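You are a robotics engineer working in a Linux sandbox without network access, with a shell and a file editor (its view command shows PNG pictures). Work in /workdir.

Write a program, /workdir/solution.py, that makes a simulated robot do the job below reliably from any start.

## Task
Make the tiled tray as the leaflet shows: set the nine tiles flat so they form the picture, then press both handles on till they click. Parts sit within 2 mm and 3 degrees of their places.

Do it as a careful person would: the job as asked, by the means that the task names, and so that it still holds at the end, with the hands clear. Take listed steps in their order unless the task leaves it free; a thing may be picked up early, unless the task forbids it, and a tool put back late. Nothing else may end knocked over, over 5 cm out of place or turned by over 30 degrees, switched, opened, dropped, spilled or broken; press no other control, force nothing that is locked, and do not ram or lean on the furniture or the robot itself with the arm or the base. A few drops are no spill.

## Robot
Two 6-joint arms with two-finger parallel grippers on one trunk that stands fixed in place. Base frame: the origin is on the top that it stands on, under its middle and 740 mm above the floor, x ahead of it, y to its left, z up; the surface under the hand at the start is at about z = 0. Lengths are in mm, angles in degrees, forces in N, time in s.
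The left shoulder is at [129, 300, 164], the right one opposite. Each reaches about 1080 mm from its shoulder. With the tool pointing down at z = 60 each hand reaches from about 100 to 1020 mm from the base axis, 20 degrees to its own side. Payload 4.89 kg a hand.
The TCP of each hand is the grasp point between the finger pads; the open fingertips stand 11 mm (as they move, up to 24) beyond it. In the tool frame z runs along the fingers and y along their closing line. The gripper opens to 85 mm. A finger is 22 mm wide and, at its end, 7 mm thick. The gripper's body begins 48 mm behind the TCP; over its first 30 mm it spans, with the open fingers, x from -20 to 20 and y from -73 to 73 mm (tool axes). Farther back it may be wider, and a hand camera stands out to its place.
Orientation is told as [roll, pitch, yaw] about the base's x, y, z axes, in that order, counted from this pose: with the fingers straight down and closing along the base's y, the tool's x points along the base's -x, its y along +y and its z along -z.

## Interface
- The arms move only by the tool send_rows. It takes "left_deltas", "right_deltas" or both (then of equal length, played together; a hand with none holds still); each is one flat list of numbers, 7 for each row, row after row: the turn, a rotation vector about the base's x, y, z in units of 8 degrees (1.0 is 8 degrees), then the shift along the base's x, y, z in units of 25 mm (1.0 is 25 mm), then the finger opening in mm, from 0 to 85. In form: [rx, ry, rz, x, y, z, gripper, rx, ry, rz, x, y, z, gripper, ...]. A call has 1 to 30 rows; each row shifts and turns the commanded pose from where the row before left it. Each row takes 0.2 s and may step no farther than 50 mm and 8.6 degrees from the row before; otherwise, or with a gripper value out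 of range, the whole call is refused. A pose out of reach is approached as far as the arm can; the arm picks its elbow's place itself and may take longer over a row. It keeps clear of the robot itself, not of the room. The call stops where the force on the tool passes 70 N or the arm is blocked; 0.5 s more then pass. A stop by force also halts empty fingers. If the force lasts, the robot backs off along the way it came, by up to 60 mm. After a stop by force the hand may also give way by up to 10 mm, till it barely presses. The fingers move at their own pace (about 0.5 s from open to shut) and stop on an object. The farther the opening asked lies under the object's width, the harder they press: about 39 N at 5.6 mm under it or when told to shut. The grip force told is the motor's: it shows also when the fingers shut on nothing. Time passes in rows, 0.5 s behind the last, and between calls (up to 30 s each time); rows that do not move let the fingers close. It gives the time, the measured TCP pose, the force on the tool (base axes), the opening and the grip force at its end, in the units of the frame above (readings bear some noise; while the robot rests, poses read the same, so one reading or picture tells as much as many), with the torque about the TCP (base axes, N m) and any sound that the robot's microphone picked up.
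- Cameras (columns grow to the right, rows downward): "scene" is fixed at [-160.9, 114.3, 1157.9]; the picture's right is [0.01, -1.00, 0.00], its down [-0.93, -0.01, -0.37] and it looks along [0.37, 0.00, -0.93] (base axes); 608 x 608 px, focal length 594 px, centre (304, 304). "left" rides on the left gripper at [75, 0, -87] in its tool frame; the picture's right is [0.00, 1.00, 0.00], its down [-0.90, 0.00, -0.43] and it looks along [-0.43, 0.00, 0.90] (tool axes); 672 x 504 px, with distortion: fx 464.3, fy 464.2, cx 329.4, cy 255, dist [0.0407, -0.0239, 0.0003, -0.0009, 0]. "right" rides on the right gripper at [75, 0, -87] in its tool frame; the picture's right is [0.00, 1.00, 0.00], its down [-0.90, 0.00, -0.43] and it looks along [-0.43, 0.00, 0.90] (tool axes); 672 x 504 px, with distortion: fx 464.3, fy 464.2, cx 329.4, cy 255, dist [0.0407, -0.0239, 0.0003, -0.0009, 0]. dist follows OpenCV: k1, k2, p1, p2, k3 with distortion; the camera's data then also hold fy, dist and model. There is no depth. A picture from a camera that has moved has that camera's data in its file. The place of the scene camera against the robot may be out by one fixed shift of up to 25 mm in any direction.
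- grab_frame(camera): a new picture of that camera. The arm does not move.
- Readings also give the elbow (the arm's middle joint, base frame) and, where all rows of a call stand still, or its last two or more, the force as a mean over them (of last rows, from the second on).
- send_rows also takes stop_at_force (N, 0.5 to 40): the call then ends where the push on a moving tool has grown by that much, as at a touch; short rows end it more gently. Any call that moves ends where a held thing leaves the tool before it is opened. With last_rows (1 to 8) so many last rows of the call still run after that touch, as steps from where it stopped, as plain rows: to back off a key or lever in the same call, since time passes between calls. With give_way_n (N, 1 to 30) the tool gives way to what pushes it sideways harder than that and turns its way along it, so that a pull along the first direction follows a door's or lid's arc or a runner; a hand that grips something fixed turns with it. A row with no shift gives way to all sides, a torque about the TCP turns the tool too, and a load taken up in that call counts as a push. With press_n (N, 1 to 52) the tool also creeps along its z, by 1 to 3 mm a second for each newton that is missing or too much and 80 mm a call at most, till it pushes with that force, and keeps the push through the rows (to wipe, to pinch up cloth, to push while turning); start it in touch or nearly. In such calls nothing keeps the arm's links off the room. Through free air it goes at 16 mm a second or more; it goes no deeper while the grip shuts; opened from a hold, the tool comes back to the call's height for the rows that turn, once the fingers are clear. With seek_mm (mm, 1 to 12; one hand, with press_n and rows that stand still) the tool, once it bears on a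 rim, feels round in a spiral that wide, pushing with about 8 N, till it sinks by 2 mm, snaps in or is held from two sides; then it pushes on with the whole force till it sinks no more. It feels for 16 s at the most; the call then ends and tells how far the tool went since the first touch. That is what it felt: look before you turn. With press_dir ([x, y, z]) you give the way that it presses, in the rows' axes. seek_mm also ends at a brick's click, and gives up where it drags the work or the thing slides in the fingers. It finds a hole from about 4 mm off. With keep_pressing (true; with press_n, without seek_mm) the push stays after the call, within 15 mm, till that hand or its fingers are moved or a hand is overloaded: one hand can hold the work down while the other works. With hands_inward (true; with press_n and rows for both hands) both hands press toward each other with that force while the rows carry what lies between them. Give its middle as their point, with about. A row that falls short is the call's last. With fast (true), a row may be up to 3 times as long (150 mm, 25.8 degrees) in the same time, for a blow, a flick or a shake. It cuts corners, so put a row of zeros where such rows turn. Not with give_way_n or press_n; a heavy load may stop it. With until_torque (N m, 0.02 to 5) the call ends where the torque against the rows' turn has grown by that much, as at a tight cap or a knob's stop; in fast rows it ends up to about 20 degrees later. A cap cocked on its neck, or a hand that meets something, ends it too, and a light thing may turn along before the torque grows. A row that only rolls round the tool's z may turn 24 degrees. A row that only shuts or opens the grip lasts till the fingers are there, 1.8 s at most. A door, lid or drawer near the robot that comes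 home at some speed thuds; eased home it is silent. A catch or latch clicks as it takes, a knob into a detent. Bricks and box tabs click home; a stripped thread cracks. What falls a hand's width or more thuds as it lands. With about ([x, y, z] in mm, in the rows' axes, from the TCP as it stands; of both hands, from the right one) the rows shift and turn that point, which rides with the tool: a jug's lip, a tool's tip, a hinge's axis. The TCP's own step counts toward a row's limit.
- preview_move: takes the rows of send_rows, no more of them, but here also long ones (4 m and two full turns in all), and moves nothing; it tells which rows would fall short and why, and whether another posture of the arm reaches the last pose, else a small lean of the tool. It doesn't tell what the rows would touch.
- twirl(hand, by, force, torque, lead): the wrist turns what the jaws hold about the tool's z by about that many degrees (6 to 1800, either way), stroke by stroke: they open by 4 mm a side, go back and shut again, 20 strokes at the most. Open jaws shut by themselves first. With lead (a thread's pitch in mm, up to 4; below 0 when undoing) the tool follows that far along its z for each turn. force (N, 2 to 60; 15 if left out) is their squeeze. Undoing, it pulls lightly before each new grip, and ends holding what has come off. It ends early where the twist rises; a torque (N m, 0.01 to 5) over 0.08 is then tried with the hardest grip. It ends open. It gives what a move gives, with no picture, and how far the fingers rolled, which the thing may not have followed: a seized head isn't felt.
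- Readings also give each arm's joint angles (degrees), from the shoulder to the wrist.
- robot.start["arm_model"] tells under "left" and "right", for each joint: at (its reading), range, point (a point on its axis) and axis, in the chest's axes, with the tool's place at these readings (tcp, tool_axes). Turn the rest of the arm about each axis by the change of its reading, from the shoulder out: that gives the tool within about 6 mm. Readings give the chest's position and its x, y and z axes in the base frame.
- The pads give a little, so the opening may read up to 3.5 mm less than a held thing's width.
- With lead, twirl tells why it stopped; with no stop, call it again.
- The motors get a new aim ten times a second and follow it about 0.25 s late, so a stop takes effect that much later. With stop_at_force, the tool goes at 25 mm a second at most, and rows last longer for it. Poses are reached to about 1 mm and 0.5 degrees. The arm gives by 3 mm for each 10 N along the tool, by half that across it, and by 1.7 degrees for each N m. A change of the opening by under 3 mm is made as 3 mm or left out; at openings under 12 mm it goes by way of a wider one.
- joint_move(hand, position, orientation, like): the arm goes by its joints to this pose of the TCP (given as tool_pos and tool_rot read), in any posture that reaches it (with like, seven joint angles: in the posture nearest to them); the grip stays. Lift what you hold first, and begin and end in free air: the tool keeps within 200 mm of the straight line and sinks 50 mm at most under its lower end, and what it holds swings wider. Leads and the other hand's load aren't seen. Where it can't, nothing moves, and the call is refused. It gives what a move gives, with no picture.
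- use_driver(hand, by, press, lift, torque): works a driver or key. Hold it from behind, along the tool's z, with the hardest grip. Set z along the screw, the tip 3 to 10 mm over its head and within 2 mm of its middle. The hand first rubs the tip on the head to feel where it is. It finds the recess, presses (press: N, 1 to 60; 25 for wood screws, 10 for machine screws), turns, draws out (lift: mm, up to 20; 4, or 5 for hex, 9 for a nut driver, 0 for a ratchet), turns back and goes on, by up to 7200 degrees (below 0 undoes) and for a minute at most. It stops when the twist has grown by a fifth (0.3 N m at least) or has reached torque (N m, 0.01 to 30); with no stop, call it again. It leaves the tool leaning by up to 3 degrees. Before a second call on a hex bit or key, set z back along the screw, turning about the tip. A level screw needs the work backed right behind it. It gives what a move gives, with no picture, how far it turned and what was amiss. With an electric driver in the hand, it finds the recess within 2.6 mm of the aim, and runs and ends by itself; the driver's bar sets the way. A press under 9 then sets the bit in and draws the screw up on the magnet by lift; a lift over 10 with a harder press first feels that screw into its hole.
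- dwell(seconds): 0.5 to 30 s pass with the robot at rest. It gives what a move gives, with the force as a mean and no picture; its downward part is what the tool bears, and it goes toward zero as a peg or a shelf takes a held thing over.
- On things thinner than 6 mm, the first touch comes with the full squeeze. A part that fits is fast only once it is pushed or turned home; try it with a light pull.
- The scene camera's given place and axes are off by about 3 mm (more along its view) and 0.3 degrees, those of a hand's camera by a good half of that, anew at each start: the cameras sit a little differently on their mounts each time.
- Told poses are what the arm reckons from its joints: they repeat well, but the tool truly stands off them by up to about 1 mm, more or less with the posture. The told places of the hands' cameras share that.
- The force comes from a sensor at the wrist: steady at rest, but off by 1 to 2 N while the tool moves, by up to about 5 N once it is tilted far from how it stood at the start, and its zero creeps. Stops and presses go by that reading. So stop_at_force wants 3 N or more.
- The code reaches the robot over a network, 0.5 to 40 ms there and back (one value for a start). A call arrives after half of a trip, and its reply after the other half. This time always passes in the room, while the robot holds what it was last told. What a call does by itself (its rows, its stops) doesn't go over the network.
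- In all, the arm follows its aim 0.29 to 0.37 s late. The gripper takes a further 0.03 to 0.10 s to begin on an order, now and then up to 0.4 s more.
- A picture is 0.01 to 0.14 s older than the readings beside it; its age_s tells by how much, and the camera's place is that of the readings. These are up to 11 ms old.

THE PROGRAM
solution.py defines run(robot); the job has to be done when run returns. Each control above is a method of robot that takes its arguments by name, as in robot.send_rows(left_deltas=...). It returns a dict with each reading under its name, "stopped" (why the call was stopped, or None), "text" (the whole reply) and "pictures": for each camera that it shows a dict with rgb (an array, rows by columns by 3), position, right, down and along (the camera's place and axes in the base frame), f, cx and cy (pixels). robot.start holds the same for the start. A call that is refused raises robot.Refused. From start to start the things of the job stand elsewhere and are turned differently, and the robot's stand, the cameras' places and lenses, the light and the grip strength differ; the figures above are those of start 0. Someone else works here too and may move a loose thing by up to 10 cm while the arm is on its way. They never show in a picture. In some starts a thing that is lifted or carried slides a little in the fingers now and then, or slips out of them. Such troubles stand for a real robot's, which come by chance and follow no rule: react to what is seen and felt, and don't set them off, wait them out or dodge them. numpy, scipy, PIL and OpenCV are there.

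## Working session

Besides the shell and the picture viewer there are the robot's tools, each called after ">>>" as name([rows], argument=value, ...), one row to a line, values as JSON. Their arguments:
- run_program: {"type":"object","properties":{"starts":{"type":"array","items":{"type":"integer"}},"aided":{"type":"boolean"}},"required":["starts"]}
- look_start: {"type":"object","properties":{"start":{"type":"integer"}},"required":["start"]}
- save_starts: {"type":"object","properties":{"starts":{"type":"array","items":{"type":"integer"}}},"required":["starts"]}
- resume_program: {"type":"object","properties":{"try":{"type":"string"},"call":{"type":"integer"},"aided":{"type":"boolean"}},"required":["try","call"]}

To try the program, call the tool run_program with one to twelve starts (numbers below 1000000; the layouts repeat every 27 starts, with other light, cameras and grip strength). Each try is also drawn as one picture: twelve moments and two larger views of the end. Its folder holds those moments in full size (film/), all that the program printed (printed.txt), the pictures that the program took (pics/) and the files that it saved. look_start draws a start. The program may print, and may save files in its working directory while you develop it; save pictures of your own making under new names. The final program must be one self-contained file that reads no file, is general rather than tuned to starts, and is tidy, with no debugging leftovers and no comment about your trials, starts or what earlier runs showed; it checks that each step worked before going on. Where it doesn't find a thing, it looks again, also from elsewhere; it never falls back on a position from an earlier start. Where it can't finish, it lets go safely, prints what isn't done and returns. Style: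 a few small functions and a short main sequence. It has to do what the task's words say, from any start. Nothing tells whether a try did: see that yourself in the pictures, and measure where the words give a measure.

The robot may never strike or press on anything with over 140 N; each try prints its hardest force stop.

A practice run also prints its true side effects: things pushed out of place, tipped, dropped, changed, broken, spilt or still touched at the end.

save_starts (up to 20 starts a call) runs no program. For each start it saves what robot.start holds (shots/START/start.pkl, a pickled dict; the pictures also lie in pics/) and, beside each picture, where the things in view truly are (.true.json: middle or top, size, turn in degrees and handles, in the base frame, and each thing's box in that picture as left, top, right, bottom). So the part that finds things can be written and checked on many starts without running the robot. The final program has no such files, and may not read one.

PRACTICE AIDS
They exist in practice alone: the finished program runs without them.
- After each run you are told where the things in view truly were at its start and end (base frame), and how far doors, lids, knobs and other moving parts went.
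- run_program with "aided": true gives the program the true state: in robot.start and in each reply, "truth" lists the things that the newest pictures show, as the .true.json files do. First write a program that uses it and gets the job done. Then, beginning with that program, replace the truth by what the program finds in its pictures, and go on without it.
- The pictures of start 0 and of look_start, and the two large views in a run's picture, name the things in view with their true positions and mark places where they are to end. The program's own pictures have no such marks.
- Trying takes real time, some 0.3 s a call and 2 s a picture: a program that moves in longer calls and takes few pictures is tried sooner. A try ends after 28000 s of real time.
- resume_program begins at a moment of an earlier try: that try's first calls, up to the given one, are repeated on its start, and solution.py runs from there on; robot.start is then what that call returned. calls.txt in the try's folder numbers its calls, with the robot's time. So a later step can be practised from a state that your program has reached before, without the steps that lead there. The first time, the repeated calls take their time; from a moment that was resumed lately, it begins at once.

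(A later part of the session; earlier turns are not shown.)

```bash
cd /workdir && cat src/c_arm.py src/d_cell.py
```

```text
# ---------------------------------------------------------------- arms

FINGERS_DOWN = np.diag([-1.0, 1.0, -1.0, 1.0])
WRIST_BACK, WRIST_ASIDE, WRIST_LINK = 242.0, 134.0, 100.0


class Setback(Exception):
    """A step did not work; the job looks again and retries."""


def tool_frame(pose):
    return frame(*pose) @ FINGERS_DOWN


def hand_pose(tool):
    yaw, pitch = np.arctan2(-tool[0, 1], tool[1, 1]), np.arctan2(tool[2, 0], -tool[2, 2])
    return np.r_[tool[:3, 3], np.degrees([yaw, pitch])]


def raised(pose, height):
    return pose + [0, 0, height, 0, 0]


def backed(pose, distance):
    """The pose drawn back along the fingers."""
    return pose - np.r_[tool_frame(pose)[:3, 2], 0, 0] * distance


def way_back(pose, distance):
    """A path back along the fingers.  A hand that lies flat first goes level, out from under a handle's bar."""
    if pose[4] > 60:
        pose = np.r_[backed(pose, 25)[:2], pose[2:]]
    return [pose, backed(pose, distance)]


def aimed(point, distance, yaw, pitch):
    """The pose that has a point in the middle of the hand camera's picture."""
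    eye = np.asarray(point) - tool_frame([0, 0, 0, yaw, pitch - CAMERA_LEAN])[:3, 2] * distance
    return np.r_[eye - apply(tool_frame([0, 0, 0, yaw, pitch]), CAMERA_AT), yaw, pitch]


def filled(low, high, spacing=7):
    axes = [np.linspace(a, b, int(np.ceil((b - a) / spacing)) + 1) for a, b in zip(low, high)]
    return np.array(list(itertools.product(*axes)))


def hand_points(opening):
    """Points that fill the fingers, the gripper's body, the camera and the wrist, in the tool frame."""
    finger = np.concatenate([filled(*box) for box in finger_boxes(opening)])
    shaft = filled((-50, -50, -290), (50, 50, -80), 12.5)
    shaft = shaft[np.hypot(*shaft[:, :2].T) <= np.where(shaft[:, 2] < -150, 50, 38)]
    return np.r_[finger, finger * [1, -1, 1], filled((-20, -73, -78), (20, 73, -48), 15), shaft,
                 filled(CAMERA_AT - 24, CAMERA_AT + 24, 16)]


def subdivided(path, step, turn=8.0):
    poses = [path[0]]
    for a, b in zip(path, path[1:]):
        count = max(np.linalg.norm(b[:3] - a[:3]) / step, np.linalg.norm(b[3:] - a[3:]) / turn, 1)
        poses += list(np.linspace(a, b, int(np.ceil(count)) + 1)[1:])
    return poses


class Arm:
    def __init__(self, robot, name, readings):
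        self.robot, self.name, self.readings = robot, name, readings
        self.side = 1 if name == "left" else -1
        self.shoulder = np.add(readings["arm_model"][name]["point"][0], readings["chest position"])
        self.base = self.shoulder[:2]
        self.opening, self.mounting, self.load, self.parked = 85.0, None, None, False
        self.heard = ""
        self.lag = np.zeros(3)      # how far the joints' friction keeps the hand from its commanded place

    def reading(self, what):
        return np.array(self.readings[f"{self.name}_{what}"], float)

    @property
    def tool(self):
        return frame(*self.reading("tool_pos"), *self.reading("tool_rot")[::-1]) @ FINGERS_DOWN

    @property
    def pose(self):
        joints = self.reading("joint angles")
        return self.wound(hand_pose(self.tool), self.side * (joints[-1] - joints[0]))

    @property
    def carried(self):
        """The frame of the part that the hand holds."""
        return self.tool @ np.linalg.inv(self.load.held)

    @property
    def gap(self):
        return float(self.reading("finger_gap"))

    def wrist(self, pose):
        """Bearing and distance of the wrist from the arm's base."""
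        x, y = backed(pose, WRIST_BACK)[:2] - self.base
        return self.side * (wrap(self.side * np.degrees(np.arctan2(y, x)) - 20) + 20), np.hypot(x, y)

    def heading(self, pose):
        """The way the arm points, which is the yaw at which the last joint is in its middle."""
        bearing, distance = self.wrist(pose)
        return bearing + self.side * np.degrees(np.arcsin(WRIST_ASIDE / max(distance, WRIST_ASIDE)))

    def wound(self, pose, yaw=None):
        """The same pose with its yaw counted from another one, by default from the arm's heading."""
        yaw = self.heading(pose) if yaw is None else yaw
        return np.r_[pose[:3], yaw + wrap(pose[3] - yaw), pose[4]]

    def twist(self, pose):
        return abs(wrap(pose[3] - self.heading(pose)))

    def wrist_joint(self, pose):
        """The joint at the forearm's end, and the way in which its housing stands off the wrist."""
        heading = np.radians(self.heading(pose))
        outward = self.side * np.array([-np.sin(heading), np.cos(heading), 0])
        link = self.side * np.cross(outward, tool_frame(pose)[:3, 2])
        return backed(pose, WRIST_BACK)[:3] + WRIST_LINK * link / np.linalg.norm(link), outward

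    def wrist_points(self, pose):
        """Points under that housing, but not over the arm's own base, which the robot minds itself."""
        joint, outward = self.wrist_joint(pose)
        points = joint + np.outer([0, 60, 127], outward)[:, None] + corners((-55, -55, -55), (55, 55, 0))
        return points[np.linalg.norm(points[..., :2] - self.base, axis=-1) > 85]

    def strain(self, pose):
        """How far the arm is folded or stretched: 0 at ease, 1 at its limit."""
        joint, outward = self.wrist_joint(pose)
        stretch = np.linalg.norm(joint + WRIST_ASIDE * outward - self.shoulder)
        return max((330 - self.wrist(pose)[1]) / 95, (225 - stretch) / 95, (stretch - 620) / 180, 0)

    def may_reach(self, pose):
        return self.strain(pose) < 1 and self.twist(pose) < 168

    def around(self, bearing, distance, z, yaw, pitch):
        """The pose that has the wrist at this bearing and distance from the arm's base."""
        wrist = self.base + distance * np.array([np.cos(np.radians(bearing)), np.sin(np.radians(bearing))])
        return np.r_[backed(np.r_[wrist, 0, yaw, pitch], -WRIST_BACK)[:2], z, yaw, pitch]

    def upright(self, outward, distance, z):
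        """Fingers down and untwisted, at a bearing counted outward from straight ahead."""
        pose = self.around(self.side * outward, distance, z, 0, 0)
        return np.r_[pose[:3], self.heading(pose), 0]

    def arc(self, start, goal):
        """Poses that swing the wrist round the arm's base."""
        a, b = (np.r_[self.wrist(pose), pose[2:]] for pose in (start, goal))
        count = int(np.clip(max(abs(b - a)[[0, 3, 4]] / [20, 45, 20]) + 2, 2, 8))
        return [self.around(*between) for between in np.linspace(a, b, count)[1:]]

    def rows(self, path):
        tools = [frame(*self.lag) @ self.tool] + [tool_frame(pose) for pose in path]
        return [[*Rotation.from_matrix(b[:3, :3] @ a[:3, :3].T).as_rotvec(degrees=True) / 8,
                 *(b - a)[:3, 3] / 25, self.opening] for a, b in zip(tools, tools[1:])]

    def can_follow(self, path):
        try:
            reply = self.robot.preview_move(**{f"{self.name}_deltas": np.ravel(self.rows(path)).tolist()})
        except self.robot.Refused:
            return False
        return "fall short" not in reply["text"]

    def send(self, rows, **options):
        """Play rows; tells whether they were stopped."""
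        self.parked, self.lag = False, np.zeros(3)
        for i in range(0, len(rows), 30):
            deltas = np.ravel(rows[i:i + 30]).tolist()
            try:
                self.readings = self.robot.send_rows(**{f"{self.name}_deltas": deltas}, **options)
            except self.robot.Refused as refusal:
                raise Setback(f"a move was refused: {refusal}") from None
            self.heard += str(self.readings.get("heard", ""))
            if self.readings["stopped"]:
                return True
        return False

    def still(self, count):
        return [[0, 0, 0, 0, 0, 0, self.opening]] * count

    def follow(self, path, step=45.0, within=15.0):
        rows = self.rows(subdivided([self.pose, *path], step)[1:])
        stopped = self.send(rows + self.still(1))
        short = path[-1][:3] - self.pose[:3]
        if stopped or np.linalg.norm(short) > within:
            raise Setback(f"the {self.name} arm fell short: {self.readings['stopped'] or 'out of its reach'}")
        if np.linalg.norm(short) < 1.1:
            self.lag = short * (1 if len(rows) < 3 else 0.5)

    def settle(self, pose):
        """Go exactly to a pose nearby."""
        self.follow([pose], step=15)
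        if not self.lag.any():
            self.follow([pose], step=15, within=1.8)

    def withdraw(self, distance):
        self.follow(way_back(self.pose, distance), step=15, within=np.inf)

    def rise(self, height):
        """Go straight up, if the hand is under this height."""
        if self.pose[2] < height:
            self.follow([raised(self.pose, height - self.pose[2])], within=np.inf)

    def feel(self, pose, force=4.0, step=1.5):
        """Creep toward a pose; tells whether something was touched."""
        return self.send(self.rows(subdivided([self.pose, pose], step)[1:]), stop_at_force=force)

    def grip(self, opening):
        self.opening = float(opening)
        self.send(self.still(3))

    def look(self):
        picture = self.robot.grab_frame(camera=self.name)["pictures"][self.name]
        return View(picture, self.tool, self.gap, MOUNTING if self.mounting is None else self.mounting)


# ---------------------------------------------------------------- the bench

HIGH = 370.0

# Radii and heights of the robot's own parts that stand on the table.
SHOULDER_STEPS, MAST_STEPS = [(84, 50), (64, 235)], [(52, 50), (26, 1000)]

# Bearings outward from straight ahead, and distances from an arm's base, to look down from.
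SURVEY = [(30, 320), (-15, 340), (-45, 520), (-70, 320)]
WIDER_SURVEY = [(70, 300), (20, 540), (-15, 520), (-45, 250), (-60, 640), (-85, 450), (-95, 280)]

SLIDES = (0, 4, 8)      # how far a part may slide down in the fingers

# What a hand holds: the part, the tool's frame in the part's, its width, and the pose it was taken in.
Load = collections.namedtuple("Load", "name held width origin")


def body(name, place):
    return handle_body(place) if name in HANDLES else tile_body(place)


def board_bodies(place):
    """The board as convex bodies: its plate, its ribs and its pegs."""
    boxes = [((0, 0), BOARD / 2, BOARD_TOP), ((0, 0), np.full(2, 1.55 * PITCH), RIB_TOP)]
    boxes += [(peg, np.full(2, 3), PEG_TOP) for peg in corners((-PEG_X, -POST_X), (PEG_X, POST_X))]
    return [apply(place, corners([*(centre - half), 0], [*(centre + half), top])) for centre, half, top in boxes]


def middle(name, place):
    return place @ frame(z=HANDLE_HEIGHT / 2) if name in HANDLES else place


def part_points(name):
    """Points that fill a part, in its own frame."""
    if name in HANDLES:
        return filled((-54, -9, 0), (54, 9, HANDLE_HEIGHT), 14)
    return filled((-25, -25, -TILE_HEIGHT), (25, 25, 0), 12.5)


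def load_points(name, held):
    return apply(np.linalg.inv(held), part_points(name))


def fit_part(view, name, place):
    """A part's frame near the one expected, or None if the view doesn't show it there."""
    if name in HANDLES:
        return fit_any_handle(view, [place])[0]
    found, score = fit_any_tile(view, name, place)
    return found if score > (0.55 if near(found, place, 6, 4) else TILE_SCORE) else None


def fit_held_tile(view, name, place):
    """The frame of a tile that may have slid down in the fingers, or None if it isn't seen there."""
    found, score = max((fit_tile(view, name, frame(z=-slid) @ place, UPRIGHT) for slid in SLIDES), key=score_of)
    if -1.5 < found[2, 3] - place[2, 3] < 3:
        found, score = fit_tile(view, name, place, FLAT)
    return found if score > 0.55 and near(found, place, 8, 4) else None


class Bench:
    """What is known of the table and the parts on it, and the arms' ways among them."""

    def __init__(self, robot):
        self.arms = [Arm(robot, name, robot.start) for name in ("right", "left")]
        self.loose = {}      # frames of the parts that lie about
        self.fitted = {}     # frames of the parts that are in place, in the board's frame
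        self.lost = {}       # frames at which parts or the board were last seen, where that is in doubt
        self.tried = collections.defaultdict(list)      # the poses in which each part was to be gripped
        self.board, self.measured_by = None, None
        self.table = np.zeros(MAP_POINTS.shape[:2], np.uint8)      # bare, or under a known thing

    def places(self):
        """The frames of all parts whose places are known."""
        return {**self.loose, **{name: self.board @ seat for name, seat in self.fitted.items() if self.board is not None}}

    def heights(self, margin, without=()):
        """A map of how high things stand.  What isn't known to be low is taken to rise like the leaflet."""
        x = np.float32(MAP_POINTS[..., 0])
        low = cv2.morphologyEx(self.table | (x < 200), cv2.MORPH_CLOSE, np.ones((15, 15), np.uint8))
        inside = x - np.maximum.accumulate(np.where(low, x, x.min()), axis=1)
        heights = np.float32(np.interp(inside * (1 if margin < 8 else 3), [0, 30, 36, 100], [0, 84, 190, 275]))
        heights[x > x[self.table > 0].max(initial=650)] = 2000
        bodies = [body(name, place) for name, place in self.places().items() if name not in without]
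        if self.board is not None and "board" not in without:
            bodies += board_bodies(self.board)
        for points in sorted(bodies, key=lambda points: points[:, 2].max()):
            fill_hull(heights, on_map(points), points[:, 2].max())
        columns = [(arm.base, SHOULDER_STEPS) for arm in self.arms] + [((0, 0), MAST_STEPS)]
        for centre, steps in columns:
            for radius, height in steps:
                cv2.circle(heights, tuple(on_map(centre).astype(int).tolist()), int(radius / MAP_STEP), height, -1)
        return cv2.dilate(heights, disc_kernel(2 * int(margin / MAP_STEP)))

    def mark_table(self, points):
        around = points[:, None] + corners((-10, -10, 0), (10, 10, 0))
        fill_hull(self.table, on_map(around.reshape(-1, 3)), 1)

    def clear(self, arm, path, heights, points):
        """Whether points that ride with the tool, and the wrist, pass over everything on the map."""
        for pose in subdivided(path, 10):
            world = np.r_[apply(tool_frame(pose), points), arm.wrist_points(pose)]
            column, row = np.clip(np.round(on_map(world)).astype(int), 0, np.array(heights.shape[::-1]) - 1).T
            if (world[:, 2] < np.where(heights[row, column] > 0, heights[row, column] + 3, -3)).any():
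                return False
        return True

    def ways(self, arm, start, goal, heights, points):
        """Clear paths between two poses, lowest and shortest first."""
        for detour, lift in itertools.product((False, True), (0, 25, 60, 150, 300)):
            z = min(min(start[2], goal[2]) + lift, HIGH)
            stops = [raised(pose, max(z - pose[2], 0)) for pose in (start, goal)]
            if detour:
                stops.insert(1, arm.upright(-25, 400, max(stops[0][2], stops[1][2])))
            path = [stops[0]] + [pose for a, b in zip(stops, stops[1:]) for pose in arm.arc(a, b)] + [goal]
            if self.clear(arm, path, heights, points):
                yield path

    def travel(self, arm, goals):
        """Take the hand to the first of these poses that it can get to; tells whether it did."""
        heights, points = self.heights(5), hand_points(arm.opening)
        if arm.load:
            points = np.r_[hand_points(arm.load.width), load_points(arm.load.name, arm.load.held)]
        for goal in filter(arm.may_reach, goals):
            for path in self.ways(arm, arm.pose, arm.wound(goal), heights, points):
                if arm.can_follow(path):
                    arm.follow(path)
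                    return True
        return False

    def draw_in(self, arm):
        """Raise the hand over everything, and bring it away from the far side of the table."""
        arm.rise(HIGH)
        bearing, distance = arm.wrist(arm.pose)
        arm.follow([arm.around(bearing, min(distance, 450), *arm.pose[2:])], within=np.inf)

    def park(self, arm):
        if not arm.parked:
            arm.parked = self.travel(arm, [arm.upright(outward, 480, HIGH) for outward in (125, 90, 50)])

    def use(self, arm):
        """Swing the other arm back, out of this one's way."""
        self.park(self.arms[1 - self.arms.index(arm)])

    def free_first(self):
        return sorted(self.arms, key=lambda arm: arm.parked)

    def look_down(self, arm, point, distance, turn=0):
        """A view of a point from above, or None if the arm can't get there."""
        heading, arm.opening = arm.heading(np.r_[point, 0, 0]) + turn, 85.0
        poses = [aimed(point, distance, heading + aside, pitch)
                 for pitch, aside in itertools.product((CAMERA_LEAN, 0), (0, -arm.side * 50, arm.side * 50))]
        if not any(map(arm.may_reach, poses)):
            return None
        self.use(arm)
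        return arm.look() if self.travel(arm, poses) else None

    def bare(self, view):
        """The view without the blue of all that is known not to be a loose handle."""
        if self.fitted:
            allow_for_tray(view, self.board)
        for name, place in self.places().items():
            if (name in CELLS) != (name in self.fitted):
                view.hide(body(name, place))
        return view

    def take_in(self, view, scores):
        """Note the bare table and the loose parts that a view shows."""
        self.table |= view.sample(view.green * view.open, MAP_POINTS) > 0.8
        if self.fitted and self.board is None:
            return
        for name, (place, score) in find_tiles(view, CELLS.keys() - self.fitted).items():
            self.note(name, place, score, scores)
        handles = [name for name in HANDLES if name not in self.fitted]
        for place, score in find_handles(self.bare(view)) if handles else []:
            same = [name for name in handles if name in self.loose
                    and apart(middle(name, place), middle(name, self.loose[name])) < 40]
            unknown = [name for name in handles if name not in self.loose]
            self.note((same + unknown + sorted(handles, key=scores.__getitem__))[0], place, score, scores)

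    def note(self, name, place, score, scores):
        if score > scores[name]:
            self.loose[name], scores[name] = place, score
            self.mark_table(body(name, place))

    def fit(self, name, seat):
        del self.loose[name]
        self.fitted[name] = seat

    def doubt(self, name):
        """Have a part, or the board, looked for again."""
        if name in self.loose:
            self.lost[name] = self.loose.pop(name)
        elif name in self.fitted:
            self.lost[name] = self.board @ self.fitted.pop(name)
        elif name == "board" and self.board is not None:
            self.lost[name], self.board, self.measured_by = self.board, None, None

    def missing(self):
        return ["board"] * (self.board is None) + [name for name in PARTS if name not in {**self.loose, **self.fitted}]

    def lookouts(self):
        """Arm, point, distance and turn for views: near where things were last seen, then all over the table."""
        for name in self.missing():
            if name in self.lost:
                aside = frame(yaw=137 * len(self.tried[name]))[:2, 0] * (0 if name == "board" else 60)
                point = [*middle(name, self.lost[name])[:2, 3] + aside, 0]
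                for arm, turn in itertools.product(self.free_first(), (0, 100)):
                    if name in self.missing():
                        yield arm, point, 430 if name == "board" else 300, turn
        for spots in SURVEY, WIDER_SURVEY:
            for arm, (outward, distance) in itertools.product(self.free_first(), spots):
                if self.missing() or (spots is SURVEY and not self.lost):
                    yield arm, [*arm.upright(outward, distance, 0)[:2], 0], 460, 0

    def survey(self):
        """Look for whatever is missing."""
        scores, maps = collections.defaultdict(float), np.zeros((2, *self.table.shape), bool)
        for lookout in self.lookouts():
            view = self.look_down(*lookout)
            if view:
                maps |= [view.sample(mask * view.open, MAP_POINTS + [0, 0, BOARD_TOP]) > 0.6
                         for mask in (view.wood, view.green)]
                if self.board is None:
                    self.board = find_board(*maps, self.lost.get("board", frame(yaw=-90)))
                self.take_in(view, scores)
        if self.board is None:
            raise Setback("the board isn't to be seen")
        self.mark_table(board_bodies(self.board)[0])

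    def calibrate(self, arm):
        """Find how the hand's camera truly sits, from views of the board from several sides."""
        centre = self.board[:3, 3] + [0, 0, BOARD_TOP]
        heading, views, arm.opening = arm.heading(np.r_[centre, 0, 0]), [], 85.0
        for distance, turn, pitch in (300, 0, 25), (290, 95, 25), (210, 140, 0), (210, 0, 5), (210, -140, 0), (290, -95, 25):
            poses = [aimed(centre, distance + more, heading + turn * part, pitch) for more in (0, 60) for part in (1, 0.6)]
            if self.travel(arm, poses):
                views.append(arm.look())
        found = fit_mounting(views, self.board)
        if not found:
            self.doubt("board")
            raise Setback("the views of the board don't agree")
        (arm.mounting, self.board), self.measured_by = found, arm

    def measure_board(self, arm, turn=0):
        """Fix the board's place as this arm sees it from above, and give that view."""
        self.use(arm)
        if arm.mounting is None:
            self.calibrate(arm)
        view = self.look_down(arm, self.board[:3, 3], 310, turn)
        if view is None:
            raise Setback("the board can't be looked at")
        board, edges = fit_board(view, self.board)
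        if len(np.unique(edges[1], axis=0)) < 3 or len(edges[0]) < 120:
            self.doubt("board")
            raise Setback("the board isn't where it was")
        self.board, self.measured_by = board, arm
        return view

    def covered(self, seat):
        """Whether a loose or missing part may be lying on a fitted tile."""
        points = [apply(np.linalg.inv(self.board @ seat) @ place, part_points(name)) for name, place in self.loose.items()]
        return bool(self.missing()) or any((abs(some[:, :2]).max(1) < TILE / 2).any() for some in points)

    def inspect(self):
        """Check from above, from more sides if need be, that all fitted tiles are in their places."""
        unseen = {name: seat for name, seat in self.fitted.items() if name in CELLS and not self.covered(seat)}
        for turn in 0, 100, -100:
            view = self.measure_board(self.measured_by or self.free_first()[0], turn)
            places = {name: fit_part(view, name, self.board @ seat) for name, seat in unseen.items()}
            unseen = {name: unseen[name] for name, place in places.items()
                      if place is None or not near(place, self.board @ unseen[name], 1.9, 2.8)}
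            if not unseen:
                return
        for name in unseen:
            self.doubt(name)
        raise Setback(f"out of place: {', '.join(unseen)}")
```

```bash
cd /workdir && cat src/e_job.py
```

```text
# ---------------------------------------------------------------- moving parts

LOOK_BACK, HOVER = 55.0, 25.0
LEANS = (0, 15, -15, 30, -30, 45, 55)


class Grip:
    """A way to hold a part: the tool's frame in the part's, the part's width there, and a cost."""

    def __init__(self, tool, width, cost=0.0):
        self.tool, self.width, self.cost = tool, width, cost
        self.opening = width + (14 if width > 30 else 20)


def grip_from_above(place, point, yaw, lean, width, cost):
    """The grip that puts the lowest corner of the fingertips at the height of a point."""
    tips = np.r_[point[:2], point[2] + 11 * abs(np.sin(np.radians(lean))), yaw, lean]
    return Grip(np.linalg.inv(place) @ tool_frame(backed(tips, tip_length(width))), width, cost)


def alike(a, b):
    """Whether two poses close the fingers at about the same place, along the same line."""
    return np.linalg.norm(a[:3] - b[:3]) < 30 and abs(wrap(2 * (a[3] - b[3]))) < 40 and abs(abs(a[4]) - abs(b[4])) < 10


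def picks(bench, name, grips):
    """Arm, grip and pose for each way to take a part, best first and one arm after the other."""
    tight, roomy = bench.heights(3, [name]), bench.heights(12, [name])
    options = {arm: [] for arm in bench.arms}
    for arm, grip in itertools.product(bench.arms, grips):
        pick = arm.wound(hand_pose(bench.loose[name] @ grip.tool))
        down, points = [backed(pick, LOOK_BACK), pick], np.r_[hand_points(grip.opening), hand_points(grip.width)]
        tries = sum(alike(pose, pick) for pose in bench.tried[name])
        if tries < 3 and all(map(arm.may_reach, down)) and bench.clear(arm, down, tight, points):
            cost = grip.cost + 1.5 * (not bench.clear(arm, down, roomy, points)) + arm.parked + 3 * tries
            cost += (arm.twist(pick) / 160) ** 4 + 2.5 * max(map(arm.strain, down))
            cost += 15 * abs((bench.loose[name] @ grip.tool)[2, 1])
            options[arm].append((cost, arm, grip, pick))
    ranked = [sorted(some, key=lambda option: option[0]) for some in options.values() if some]
    return [option[1:] for some in sorted(ranked, key=lambda some: some[0][0]) for option in some]


def plan(bench, name, grips, goals, ground):
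    """An arm, a grip and a goal that let a part be carried there and lowered onto a map of heights."""
    around, under_way = bench.heights(5), bench.heights(5, [name])
    for arm, grip, pick in picks(bench, name, grips):
        points = np.r_[hand_points(grip.opening), load_points(name, grip.tool)]
        puts = ((goal, arm.wound(hand_pose(goal @ grip.tool))) for goal in goals(arm, grip))
        puts = ((goal, put) for goal, put in puts if arm.may_reach(put) and arm.may_reach(raised(put, HOVER))
                and bench.clear(arm, [raised(put, HOVER), put, *way_back(put, 30)], ground, points))
        carries = [(goal, way + [put]) for goal, put in itertools.islice(puts, 25) for way in
                   itertools.islice(bench.ways(arm, backed(pick, 30), raised(put, HOVER), under_way, points), 2)]
        if not carries:
            continue
        bench.use(arm)
        ways = bench.ways(arm, arm.pose, backed(pick, LOOK_BACK), around, hand_points(grip.opening))
        there = next((way + [pick] for way in ways if arm.can_follow(way + [pick])), None)
        carries.sort(key=lambda carry: max(pose[2] for pose in carry[1]) // 60)
        for goal, way in carries[:10] if there else []:
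            if arm.can_follow(there + way + way_back(way[-1], 30)):
                return arm, grip, goal
    return None


def pick_up(bench, arm, name, grip):
    """Look at the part from close by, grip it and lift it."""
    expected, arm.opening = bench.loose[name], grip.opening
    bench.tried[name].append(arm.wound(hand_pose(expected @ grip.tool)))
    if not bench.travel(arm, [backed(hand_pose(expected @ grip.tool), LOOK_BACK)]):
        raise Setback(f"there is no way to the {name}")
    place = fit_part(arm.look() if name in CELLS else bench.bare(arm.look()), name, expected)
    if place is None or not near(place, expected, 12, 12):
        raise Setback(f"the {name} isn't where it was")
    bench.loose[name] = place
    pose = arm.wound(hand_pose(place @ grip.tool), arm.pose[3])
    arm.settle(backed(pose, 14))
    if name in CELLS and place[2, 3] < TILE_HEIGHT + 1:
        clearance = apply(tool_frame(pose), hand_points(grip.opening))[:, 2].min()
        arm.feel(raised(pose, -clearance - 3), step=2)
        error = arm.pose[2] + clearance - pose[2]
        pose, blocked = raised(pose, error), abs(error) > 2.5
    else:
        blocked = arm.feel(pose, step=2)
    if blocked:
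        print("  BLOCKED", arm.pose, pose, arm.reading("force"), arm.reading("wrist_torque"), arm.readings["stopped"])
        raise Setback(f"the fingers didn't come down beside the {name}")
    arm.settle(pose)
    arm.grip(grip.width - 8)
    if not -4.5 < arm.gap - grip.width < 2:
        raise Setback(f"the fingers didn't close on the {name}")
    aside, _, deeper = apply(np.linalg.inv(bench.loose.pop(name) @ grip.tool), arm.pose[:3])
    arm.load = Load(name, grip.tool @ frame(aside, 0, deeper), grip.width, arm.pose)
    lift(bench, arm)


def lift(bench, arm):
    """Raise a gripped part, first stepping away from an arm's base that it all but touches."""
    pose, name = arm.pose, arm.load.name
    spokes = np.concatenate([body(name, arm.carried)[:, :2] - other.base for other in bench.arms])
    spoke = min(spokes, key=np.linalg.norm)
    if np.linalg.norm(spoke) < 95:
        pose += np.r_[8 * spoke / np.linalg.norm(spoke), 1, 0, 0]
        arm.follow([pose], step=4)
    arm.follow([backed(pose, 30)], step=10)
    if name in HANDLES:
        view = arm.look()
        print("  SHARE", [round(blue_share(view, frame(z=-slid) @ arm.carried), 2) for slid in SLIDES])
        if max(blue_share(view, frame(z=-slid) @ arm.carried) for slid in SLIDES) < 0.7:
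            raise Setback(f"the {name} has turned in the fingers")


def holds(arm):
    return arm.gap > arm.load.width - 5


def carry(bench, arm, goal):
    """Bring the held part over a goal."""
    if not bench.travel(arm, [raised(hand_pose(goal @ arm.load.held), HOVER)]):
        raise Setback(f"there is no way to carry the {arm.load.name}")
    if not holds(arm):
        raise Setback(f"the {arm.load.name} slipped out")


def let_go(bench, arm, place, rise):
    """Open the fingers and draw back.  The part is to rest in this frame."""
    load, arm.load = arm.load, None
    bench.loose[load.name] = place
    arm.grip(load.width + 8)
    arm.withdraw(rise)


def free_spots(bench, name, arm):
    """Places on the bare table that suit this arm, best first: near, roomy and in reach of both arms."""
    room = cv2.distanceTransform(bench.table & (bench.heights(3, [name]) == 0), cv2.DIST_L2, 3) * MAP_STEP
    points, room = MAP_POINTS[::15, ::15, :2].reshape(-1, 2), room[::15, ::15].ravel()
    reach = np.array([np.linalg.norm(points - other.base, axis=1) for other in bench.arms])
    own = reach[bench.arms.index(arm)]
    good = (room > 45) & (reach.min(0) > 200) & (abs(reach - 520).min(0) < 230) & (own < 800) & (points[:, 0] > 100)
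    cost = np.linalg.norm(points - bench.loose[name][:2, 3], axis=1) / 400 + np.maximum(100 - room, 0) / 25
    cost += (0.5 + len(bench.tried[name])) * np.maximum(reach.max(0) - 700, 0) / 100
    cost += own / 800 + 2 * (reach.min(0) < 290)
    return points[good][np.argsort(cost[good])]


def set_down(bench, name, grips, rest, turns, next_grip=None):
    """Move a part to a free spot.  It is to rest as told, with a grip on it turned by one of `turns` from the arm."""
    spots = {arm: free_spots(bench, name, arm) for arm in bench.arms}

    def goals(arm, grip):
        for spot, turn in itertools.product(spots[arm], turns):
            yaw = arm.heading(np.r_[spot, 0, 0, 0]) + turn - hand_pose(rest @ (next_grip or grip).tool)[3]
            goal = frame(*spot, 0, yaw) @ rest
            poses = [backed(hand_pose(goal @ some.tool), LOOK_BACK) for some in (grip, next_grip or grip)]
            if max(map(arm.strain, poses)) < 0.5:
                yield goal

    found = plan(bench, name, grips, goals, bench.heights(12, [name]))
    if not found:
        return False
    arm, grip, goal = found
    if arm.mounting is None:
        bench.calibrate(arm)
    pick_up(bench, arm, name, grip)
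    carry(bench, arm, goal)
    arm.feel(raised(arm.pose, -HOVER - 7), step=2)
    let_go(bench, arm, goal, 30)
    return True


def bring_over(bench, name, grips, seats):
    """Carry a part over one of its seats on the board.  Gives the arm and that seat, or None."""
    found = plan(bench, name, grips, lambda arm, grip: [bench.board @ seat for seat in seats],
                 bench.heights(3, [name, "board", *CELLS.keys() & bench.fitted]))
    if not found:
        return None
    arm, grip, goal = found
    seat = np.linalg.inv(bench.board) @ goal
    if bench.measured_by is not arm:
        bench.measure_board(arm)
    pick_up(bench, arm, name, grip)
    carry(bench, arm, bench.board @ seat)
    return arm, seat


def take_aim(bench, arm, seat):
    """Look where the board is, and how a tile sits in the fingers.  Gives the pose that seats the held part."""
    view, name, place = arm.look(), arm.load.name, arm.carried
    if name in CELLS:
        print("  INHAND", [(show(np.linalg.inv(place) @ p), round(s, 3)) for p, s in [max((fit_tile(view, name, frame(z=-slid) @ place, FREE) for slid in (0, 4, 8)), key=score_of)]])
        place = fit_held_tile(view, name, place)
        if place is None:
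            raise Setback(f"the {name} has moved in the fingers")
        arm.load = arm.load._replace(held=np.linalg.inv(place) @ arm.tool)
    view.hide(body(name, place))
    bench.board = fit_board(view, bench.board, 3)[0]
    return arm.wound(hand_pose(bench.board @ seat @ arm.load.held), arm.pose[3])


def ring(radius, count):
    """Level offsets for a pose, all round it."""
    return [radius * np.r_[np.cos(turn), np.sin(turn), 0, 0, 0] for turn in np.arange(count) * 2 * np.pi / count]


# ---------------------------------------------------------------- setting tiles

def tile_grips(leans, crowded=()):
    """Grips across a tile, best deep and upright, and not on the quarters that are crowded."""
    return [grip_from_above(np.eye(4), [0, 0, -depth], 90 * quarter, lean, TILE,
                            abs(lean) / 30 + (9.3 - depth) / 2 + 2 * (quarter % 2 in crowded))
            for quarter, lean, depth in itertools.product(range(4), leans, (9.3, 6, 3))]


def crowded_quarters(bench, name):
    """The turns of a grip, in quarters, that bring a finger down on a neighbour of the tile's pocket."""
    steps = [tuple(abs(np.subtract(CELLS[other], CELLS[name]))) for other in CELLS.keys() & bench.fitted]
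    return [quarter for quarter, step in enumerate([(0, 1), (1, 0)]) if step in steps]


def bring_tile_out(bench, name):
    """Move a tile that no upright hand can take to its pocket out to a better spot."""
    if not set_down(bench, name, tile_grips(LEANS), frame(z=TILE_HEIGHT), (0, 45, -45, 135, -135)):
        raise Setback(f"no arm can take the {name}")


def tamp(bench, arm, name):
    """Feel on the tile's corners whether it lies flat, and rub it off the ribs if it doesn't."""
    place, arm.opening = bench.board @ pocket(name), 34.0
    poses = [np.r_[place[:3, 3] + [0, 0, tip_length(34)], yaw_of(place) + turn, 0] for turn in range(45, 360, 90)]
    poses.sort(key=lambda pose: abs(arm.wound(pose)[3] - arm.pose[3]))
    if not bench.travel(arm, [raised(pose, 14) for pose in poses]):
        raise Setback(f"there is no way to the {name}")
    pose = min((arm.wound(pose, arm.pose[3]) for pose in poses), key=lambda pose: abs(pose[3] - arm.pose[3]))
    for radius in 2, 3.5, 0:
        touched = arm.feel(raised(pose, -3))
        flat = touched and abs(arm.pose[2] - pose[2]) < 1.9
        print("  TAMP", name, touched, arm.pose - pose)
        if radius and touched and not flat:
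            loop = [arm.pose + offset for offset in ring(radius, 10) * 2]
            arm.send(arm.rows([arm.pose, *loop, arm.pose]), press_n=5)
        arm.follow([raised(pose, 10)])
        if flat or not touched:
            return flat
    return False


def lay_in(bench, name, seat):
    """Carry a tile to its pocket and let it in.  Gives the arm that did it, or None if none can."""
    found = bring_over(bench, name, tile_grips([0], crowded_quarters(bench, name)), [seat])
    if not found:
        return None
    arm = found[0]
    pose = take_aim(bench, arm, seat)
    arm.settle(raised(pose, 13))
    touched = arm.feel(raised(pose, -4), step=1)
    print("  DOWN", touched, arm.pose - pose, arm.reading("force"))
    if not touched or arm.pose[2] - pose[2] > 12:
        raise Setback(f"the {name} doesn't go into its pocket")
    let_go(bench, arm, bench.board @ seat, 16)
    if not tamp(bench, arm, name):
        raise Setback(f"the {name} doesn't lie flat")
    return arm


def set_tile(bench, name):
    """Take a tile one step on: out to a better spot, or into its pocket."""
    seat, arm = pocket(name), bench.measured_by
    if not (arm and near(bench.loose[name], bench.board @ seat, 4, 6) and tamp(bench, arm, name)):
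        arm = lay_in(bench, name, seat)
    if arm is None:
        return bring_tile_out(bench, name)
    arm.opening = 70.0
    arm.follow([raised(arm.pose, 30)])
    place = fit_part(arm.look(), name, bench.board @ seat)
    print("  SEAT", None if place is None else show(np.linalg.inv(bench.board @ seat) @ place))
    if place is None or not near(place, bench.board @ seat, 2, 3):
        raise Setback(f"the {name} isn't in its pocket")
    bench.fit(name, seat)


# ---------------------------------------------------------------- fitting handles

CLICK = re.compile("snap|click")


def grips_over(place, point, turn, width, leans, cost):
    """Grips from above at a point of a handle, best deep and upright, with the camera on either side."""
    x, y, z = apply(place, point)
    return [grip_from_above(place, [x, y, max(z - depth, 1)], yaw_of(place) + turn + side, lean, width,
                            cost + abs(lean) / 30 + (14 - depth) / 3)
            for side, lean, depth in itertools.product((0, 180), leans, (14, 8, 3, 0) if z > 10 else [14])]


def bar_grips(place, leans, offset=0):
    return grips_over(place, [offset, 0, HANDLE_HEIGHT - BAR[2] / 2], 0, BAR[1], leans, abs(offset) / 30)


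def post_grips(side=0, cost=0.0):
    """Grips on a post from one side of a handle, slanted to clear the table as it lies and as it stands."""
    tool = frame(yaw=side, roll=-70) @ frame(0, -12, 1.8 + tip_length(18), yaw=90) @ FINGERS_DOWN
    return [Grip(frame(x) @ tool, 2 * POST_RADIUS, cost) for x in (POST_X, -POST_X)]


def bring_handle_out(bench, name):
    """Move a handle to a spot and a turn that suit the arm better."""
    place = bench.loose[name]
    grips = bar_grips(place, LEANS) + bar_grips(place, LEANS[:3], 14) + bar_grips(place, LEANS[:3], -14)
    if stands(place):
        rest, next_grip = STANDING, None
        grips += post_grips(0, 3) + post_grips(180, 3)
    else:
        rest, next_grip = LYING, post_grips()[0]
        for x in POST_X, -POST_X:
            grips += grips_over(place, [x, 0, 9], 90, 2 * POST_RADIUS, LEANS[:5], 1)
    if not set_down(bench, name, grips, rest, (0, 40, -40, 80, -80), next_grip):
        raise Setback(f"no arm can take the {name}")


def stand_up(bench, name):
    """Turn a lying handle onto its feet; tells whether an arm could."""
    return set_down(bench, name, post_grips(), STANDING, (0, 25, -25, 50, -50, 75, -75))


def free_pegs(bench):
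    """The frames on the board in which a handle would be home."""
    taken = [np.sign(seat[0, 3]) for name, seat in bench.fitted.items() if name in HANDLES]
    return [frame(end * PEG_X, 0, BOARD_TOP, turn) for end in (1, -1) if end not in taken for turn in (90, -90)]


def find_pegs(arm, pose):
    """Feel for the pegs' tops, then let the held handle sink over them, trying all round if need be."""
    def height():
        return arm.pose[2] - pose[2]

    def lower(spot):
        arm.settle(raised(spot, top + 3))
        arm.feel(raised(spot, -1), step=1)

    top, beside = PEG_TOP - BOARD_TOP, np.r_[tool_frame(pose)[:3, 0], 0, 0] * 3.5
    arm.follow([raised(pose + beside, HOVER)])
    if not arm.feel(raised(pose + beside, top + 3), step=3):
        lower(pose + beside)
    print("  TOP", arm.pose - pose)
    if not -2.5 < height() - top < max(SLIDES) + 2.5:
        raise Setback(f"the {arm.load.name} has moved in the fingers")
    pose = raised(pose, height() - top)
    for offset in [np.zeros(5), *ring(1.7, 6), *ring(3.2, 10)]:
        arm.rise(pose[2] + top + 3)
        lower(pose + offset)
        print("  DOWN", arm.pose - pose)
        for force, under in (7, np.inf), (11, top - 2):
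            if top / 2 < height() < under:
                arm.send(arm.still(12), press_n=force, give_way_n=1)
                print("  PEG", force, offset, arm.pose - pose)
        if height() <= top / 2:
            return
    raise Setback(f"the {arm.load.name} doesn't go over its pegs")


def press_home(bench, arm, name, seat):
    """Push on the bar with the shut fingertips till it clicks; tells whether the handle was on its pegs."""
    tips = bench.board @ seat @ frame(z=HANDLE_HEIGHT + tip_length(0), yaw=90)
    poses = [arm.wound(np.r_[tips[:3, 3], yaw_of(tips) + turn, 0]) for turn in (90, -90, 0, 180)]
    poses.sort(key=lambda pose: abs(pose[3] - arm.pose[3]))
    arm.grip(0)
    if not bench.travel(arm, [raised(pose, 16) for pose in poses]):
        raise Setback(f"there is no way to the {name}")
    pose = min(poses, key=lambda pose: abs(pose[3] - arm.pose[3]))
    on_pegs = arm.feel(raised(pose, -3)) and arm.pose[2] - pose[2] < 6
    for force in 15, 25, 35, 45, 52:
        if on_pegs and not CLICK.search(arm.heard):
            arm.send(arm.still(8), press_n=force)
            print("  PRESS", force, arm.pose - pose, arm.heard)
    home, arm.heard = CLICK.search(arm.heard) or abs(arm.pose[2] - pose[2]) < 0.7, ""
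    arm.follow([raised(pose, HOVER)], step=10)
    if on_pegs and not home:
        raise Setback(f"the {name} doesn't click")
    if on_pegs:
        bench.fit(name, seat)
    return on_pegs


def press_on(bench, name):
    """Carry a standing handle onto free pegs and press it home; tells whether an arm could."""
    found = bring_over(bench, name, bar_grips(bench.loose[name], [0]), free_pegs(bench))
    if not found:
        return False
    arm, seat = found
    arm.heard = ""
    find_pegs(arm, take_aim(bench, arm, seat))
    let_go(bench, arm, bench.board @ seat, 32)
    if not press_home(bench, arm, name, seat):
        raise Setback(f"the {name} isn't on its pegs")
    return True


def set_handle(bench, name):
    """Take a handle one step on: out to a better spot, onto its feet, or onto its pegs."""
    place = bench.loose[name]
    for seat in free_pegs(bench):
        if stands(place) and near(place, bench.board @ seat, 4, 4) and press_home(bench, bench.measured_by, name, seat):
            return
    if not (on_table(place) and (press_on if stands(place) else stand_up)(bench, name)):
        bring_handle_out(bench, name)


# ---------------------------------------------------------------- the job

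ATTEMPTS, CLEAR = 15, 110.0


def attempt(step, *arguments):
    """Do a step; tells whether it worked."""
    try:
        step(*arguments)
    except Setback as setback:
        print("Setback:", setback)
        return False
    return True


def put_back(bench, arm):
    """Lower what the hand holds onto the spot that it was taken from, or else where it is."""
    arm.follow([raised(arm.pose, HOVER)], step=10, within=np.inf)
    bench.travel(arm, [raised(arm.load.origin, HOVER)])
    arm.feel(raised(arm.pose, -arm.pose[2]), step=3)


def back_off(bench, arm):
    """Get the hand empty and clear of everything."""
    if arm.load and holds(arm):
        attempt(put_back, bench, arm)
    if arm.load:
        attempt(let_go, bench, arm, arm.carried, LOOK_BACK)
    elif arm.pose[2] < CLEAR:
        attempt(arm.grip, min(arm.gap + 12, 85))
        attempt(arm.withdraw, LOOK_BACK)
    attempt(arm.rise, CLEAR)


def advance(bench, name):
    """Do the next step for a part, or with none the last check."""
    if bench.missing():
        bench.survey()
    if bench.fitted and (name not in CELLS or bench.measured_by is None):
        bench.inspect()
    if name in bench.missing():
        raise Setback(f"the {name} isn't to be seen")
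    if name:
        (set_tile if name in CELLS else set_handle)(bench, name)


def next_part(bench, attempts):
    """The tiles come first, then the handles; a part that keeps failing waits for the others of its kind."""
    for names in CELLS, HANDLES:
        left = [name for name in names if name not in bench.fitted]
        if left:
            return min(left, key=lambda name: attempts[name] // 5)
    return None


def run(robot):
    bench, attempts, checked = Bench(robot), collections.Counter(), False
    for arm in bench.arms:
        attempt(bench.draw_in, arm)
    while not checked:
        name = next_part(bench, attempts)
        attempts[name] += 1
        if attempts[name] > ATTEMPTS:
            break
        if attempt(advance, bench, name):
            checked = name is None
        else:
            for arm in bench.arms:
                back_off(bench, arm)
            bench.doubt(name)
            bench.measured_by = None
    for arm in bench.arms:
        attempt(bench.park, arm)
    left = [name for name in PARTS if name not in bench.fitted]
    print("The tray is made." if checked else f"Not done: {', '.join(left) or 'the last check'}.")
```

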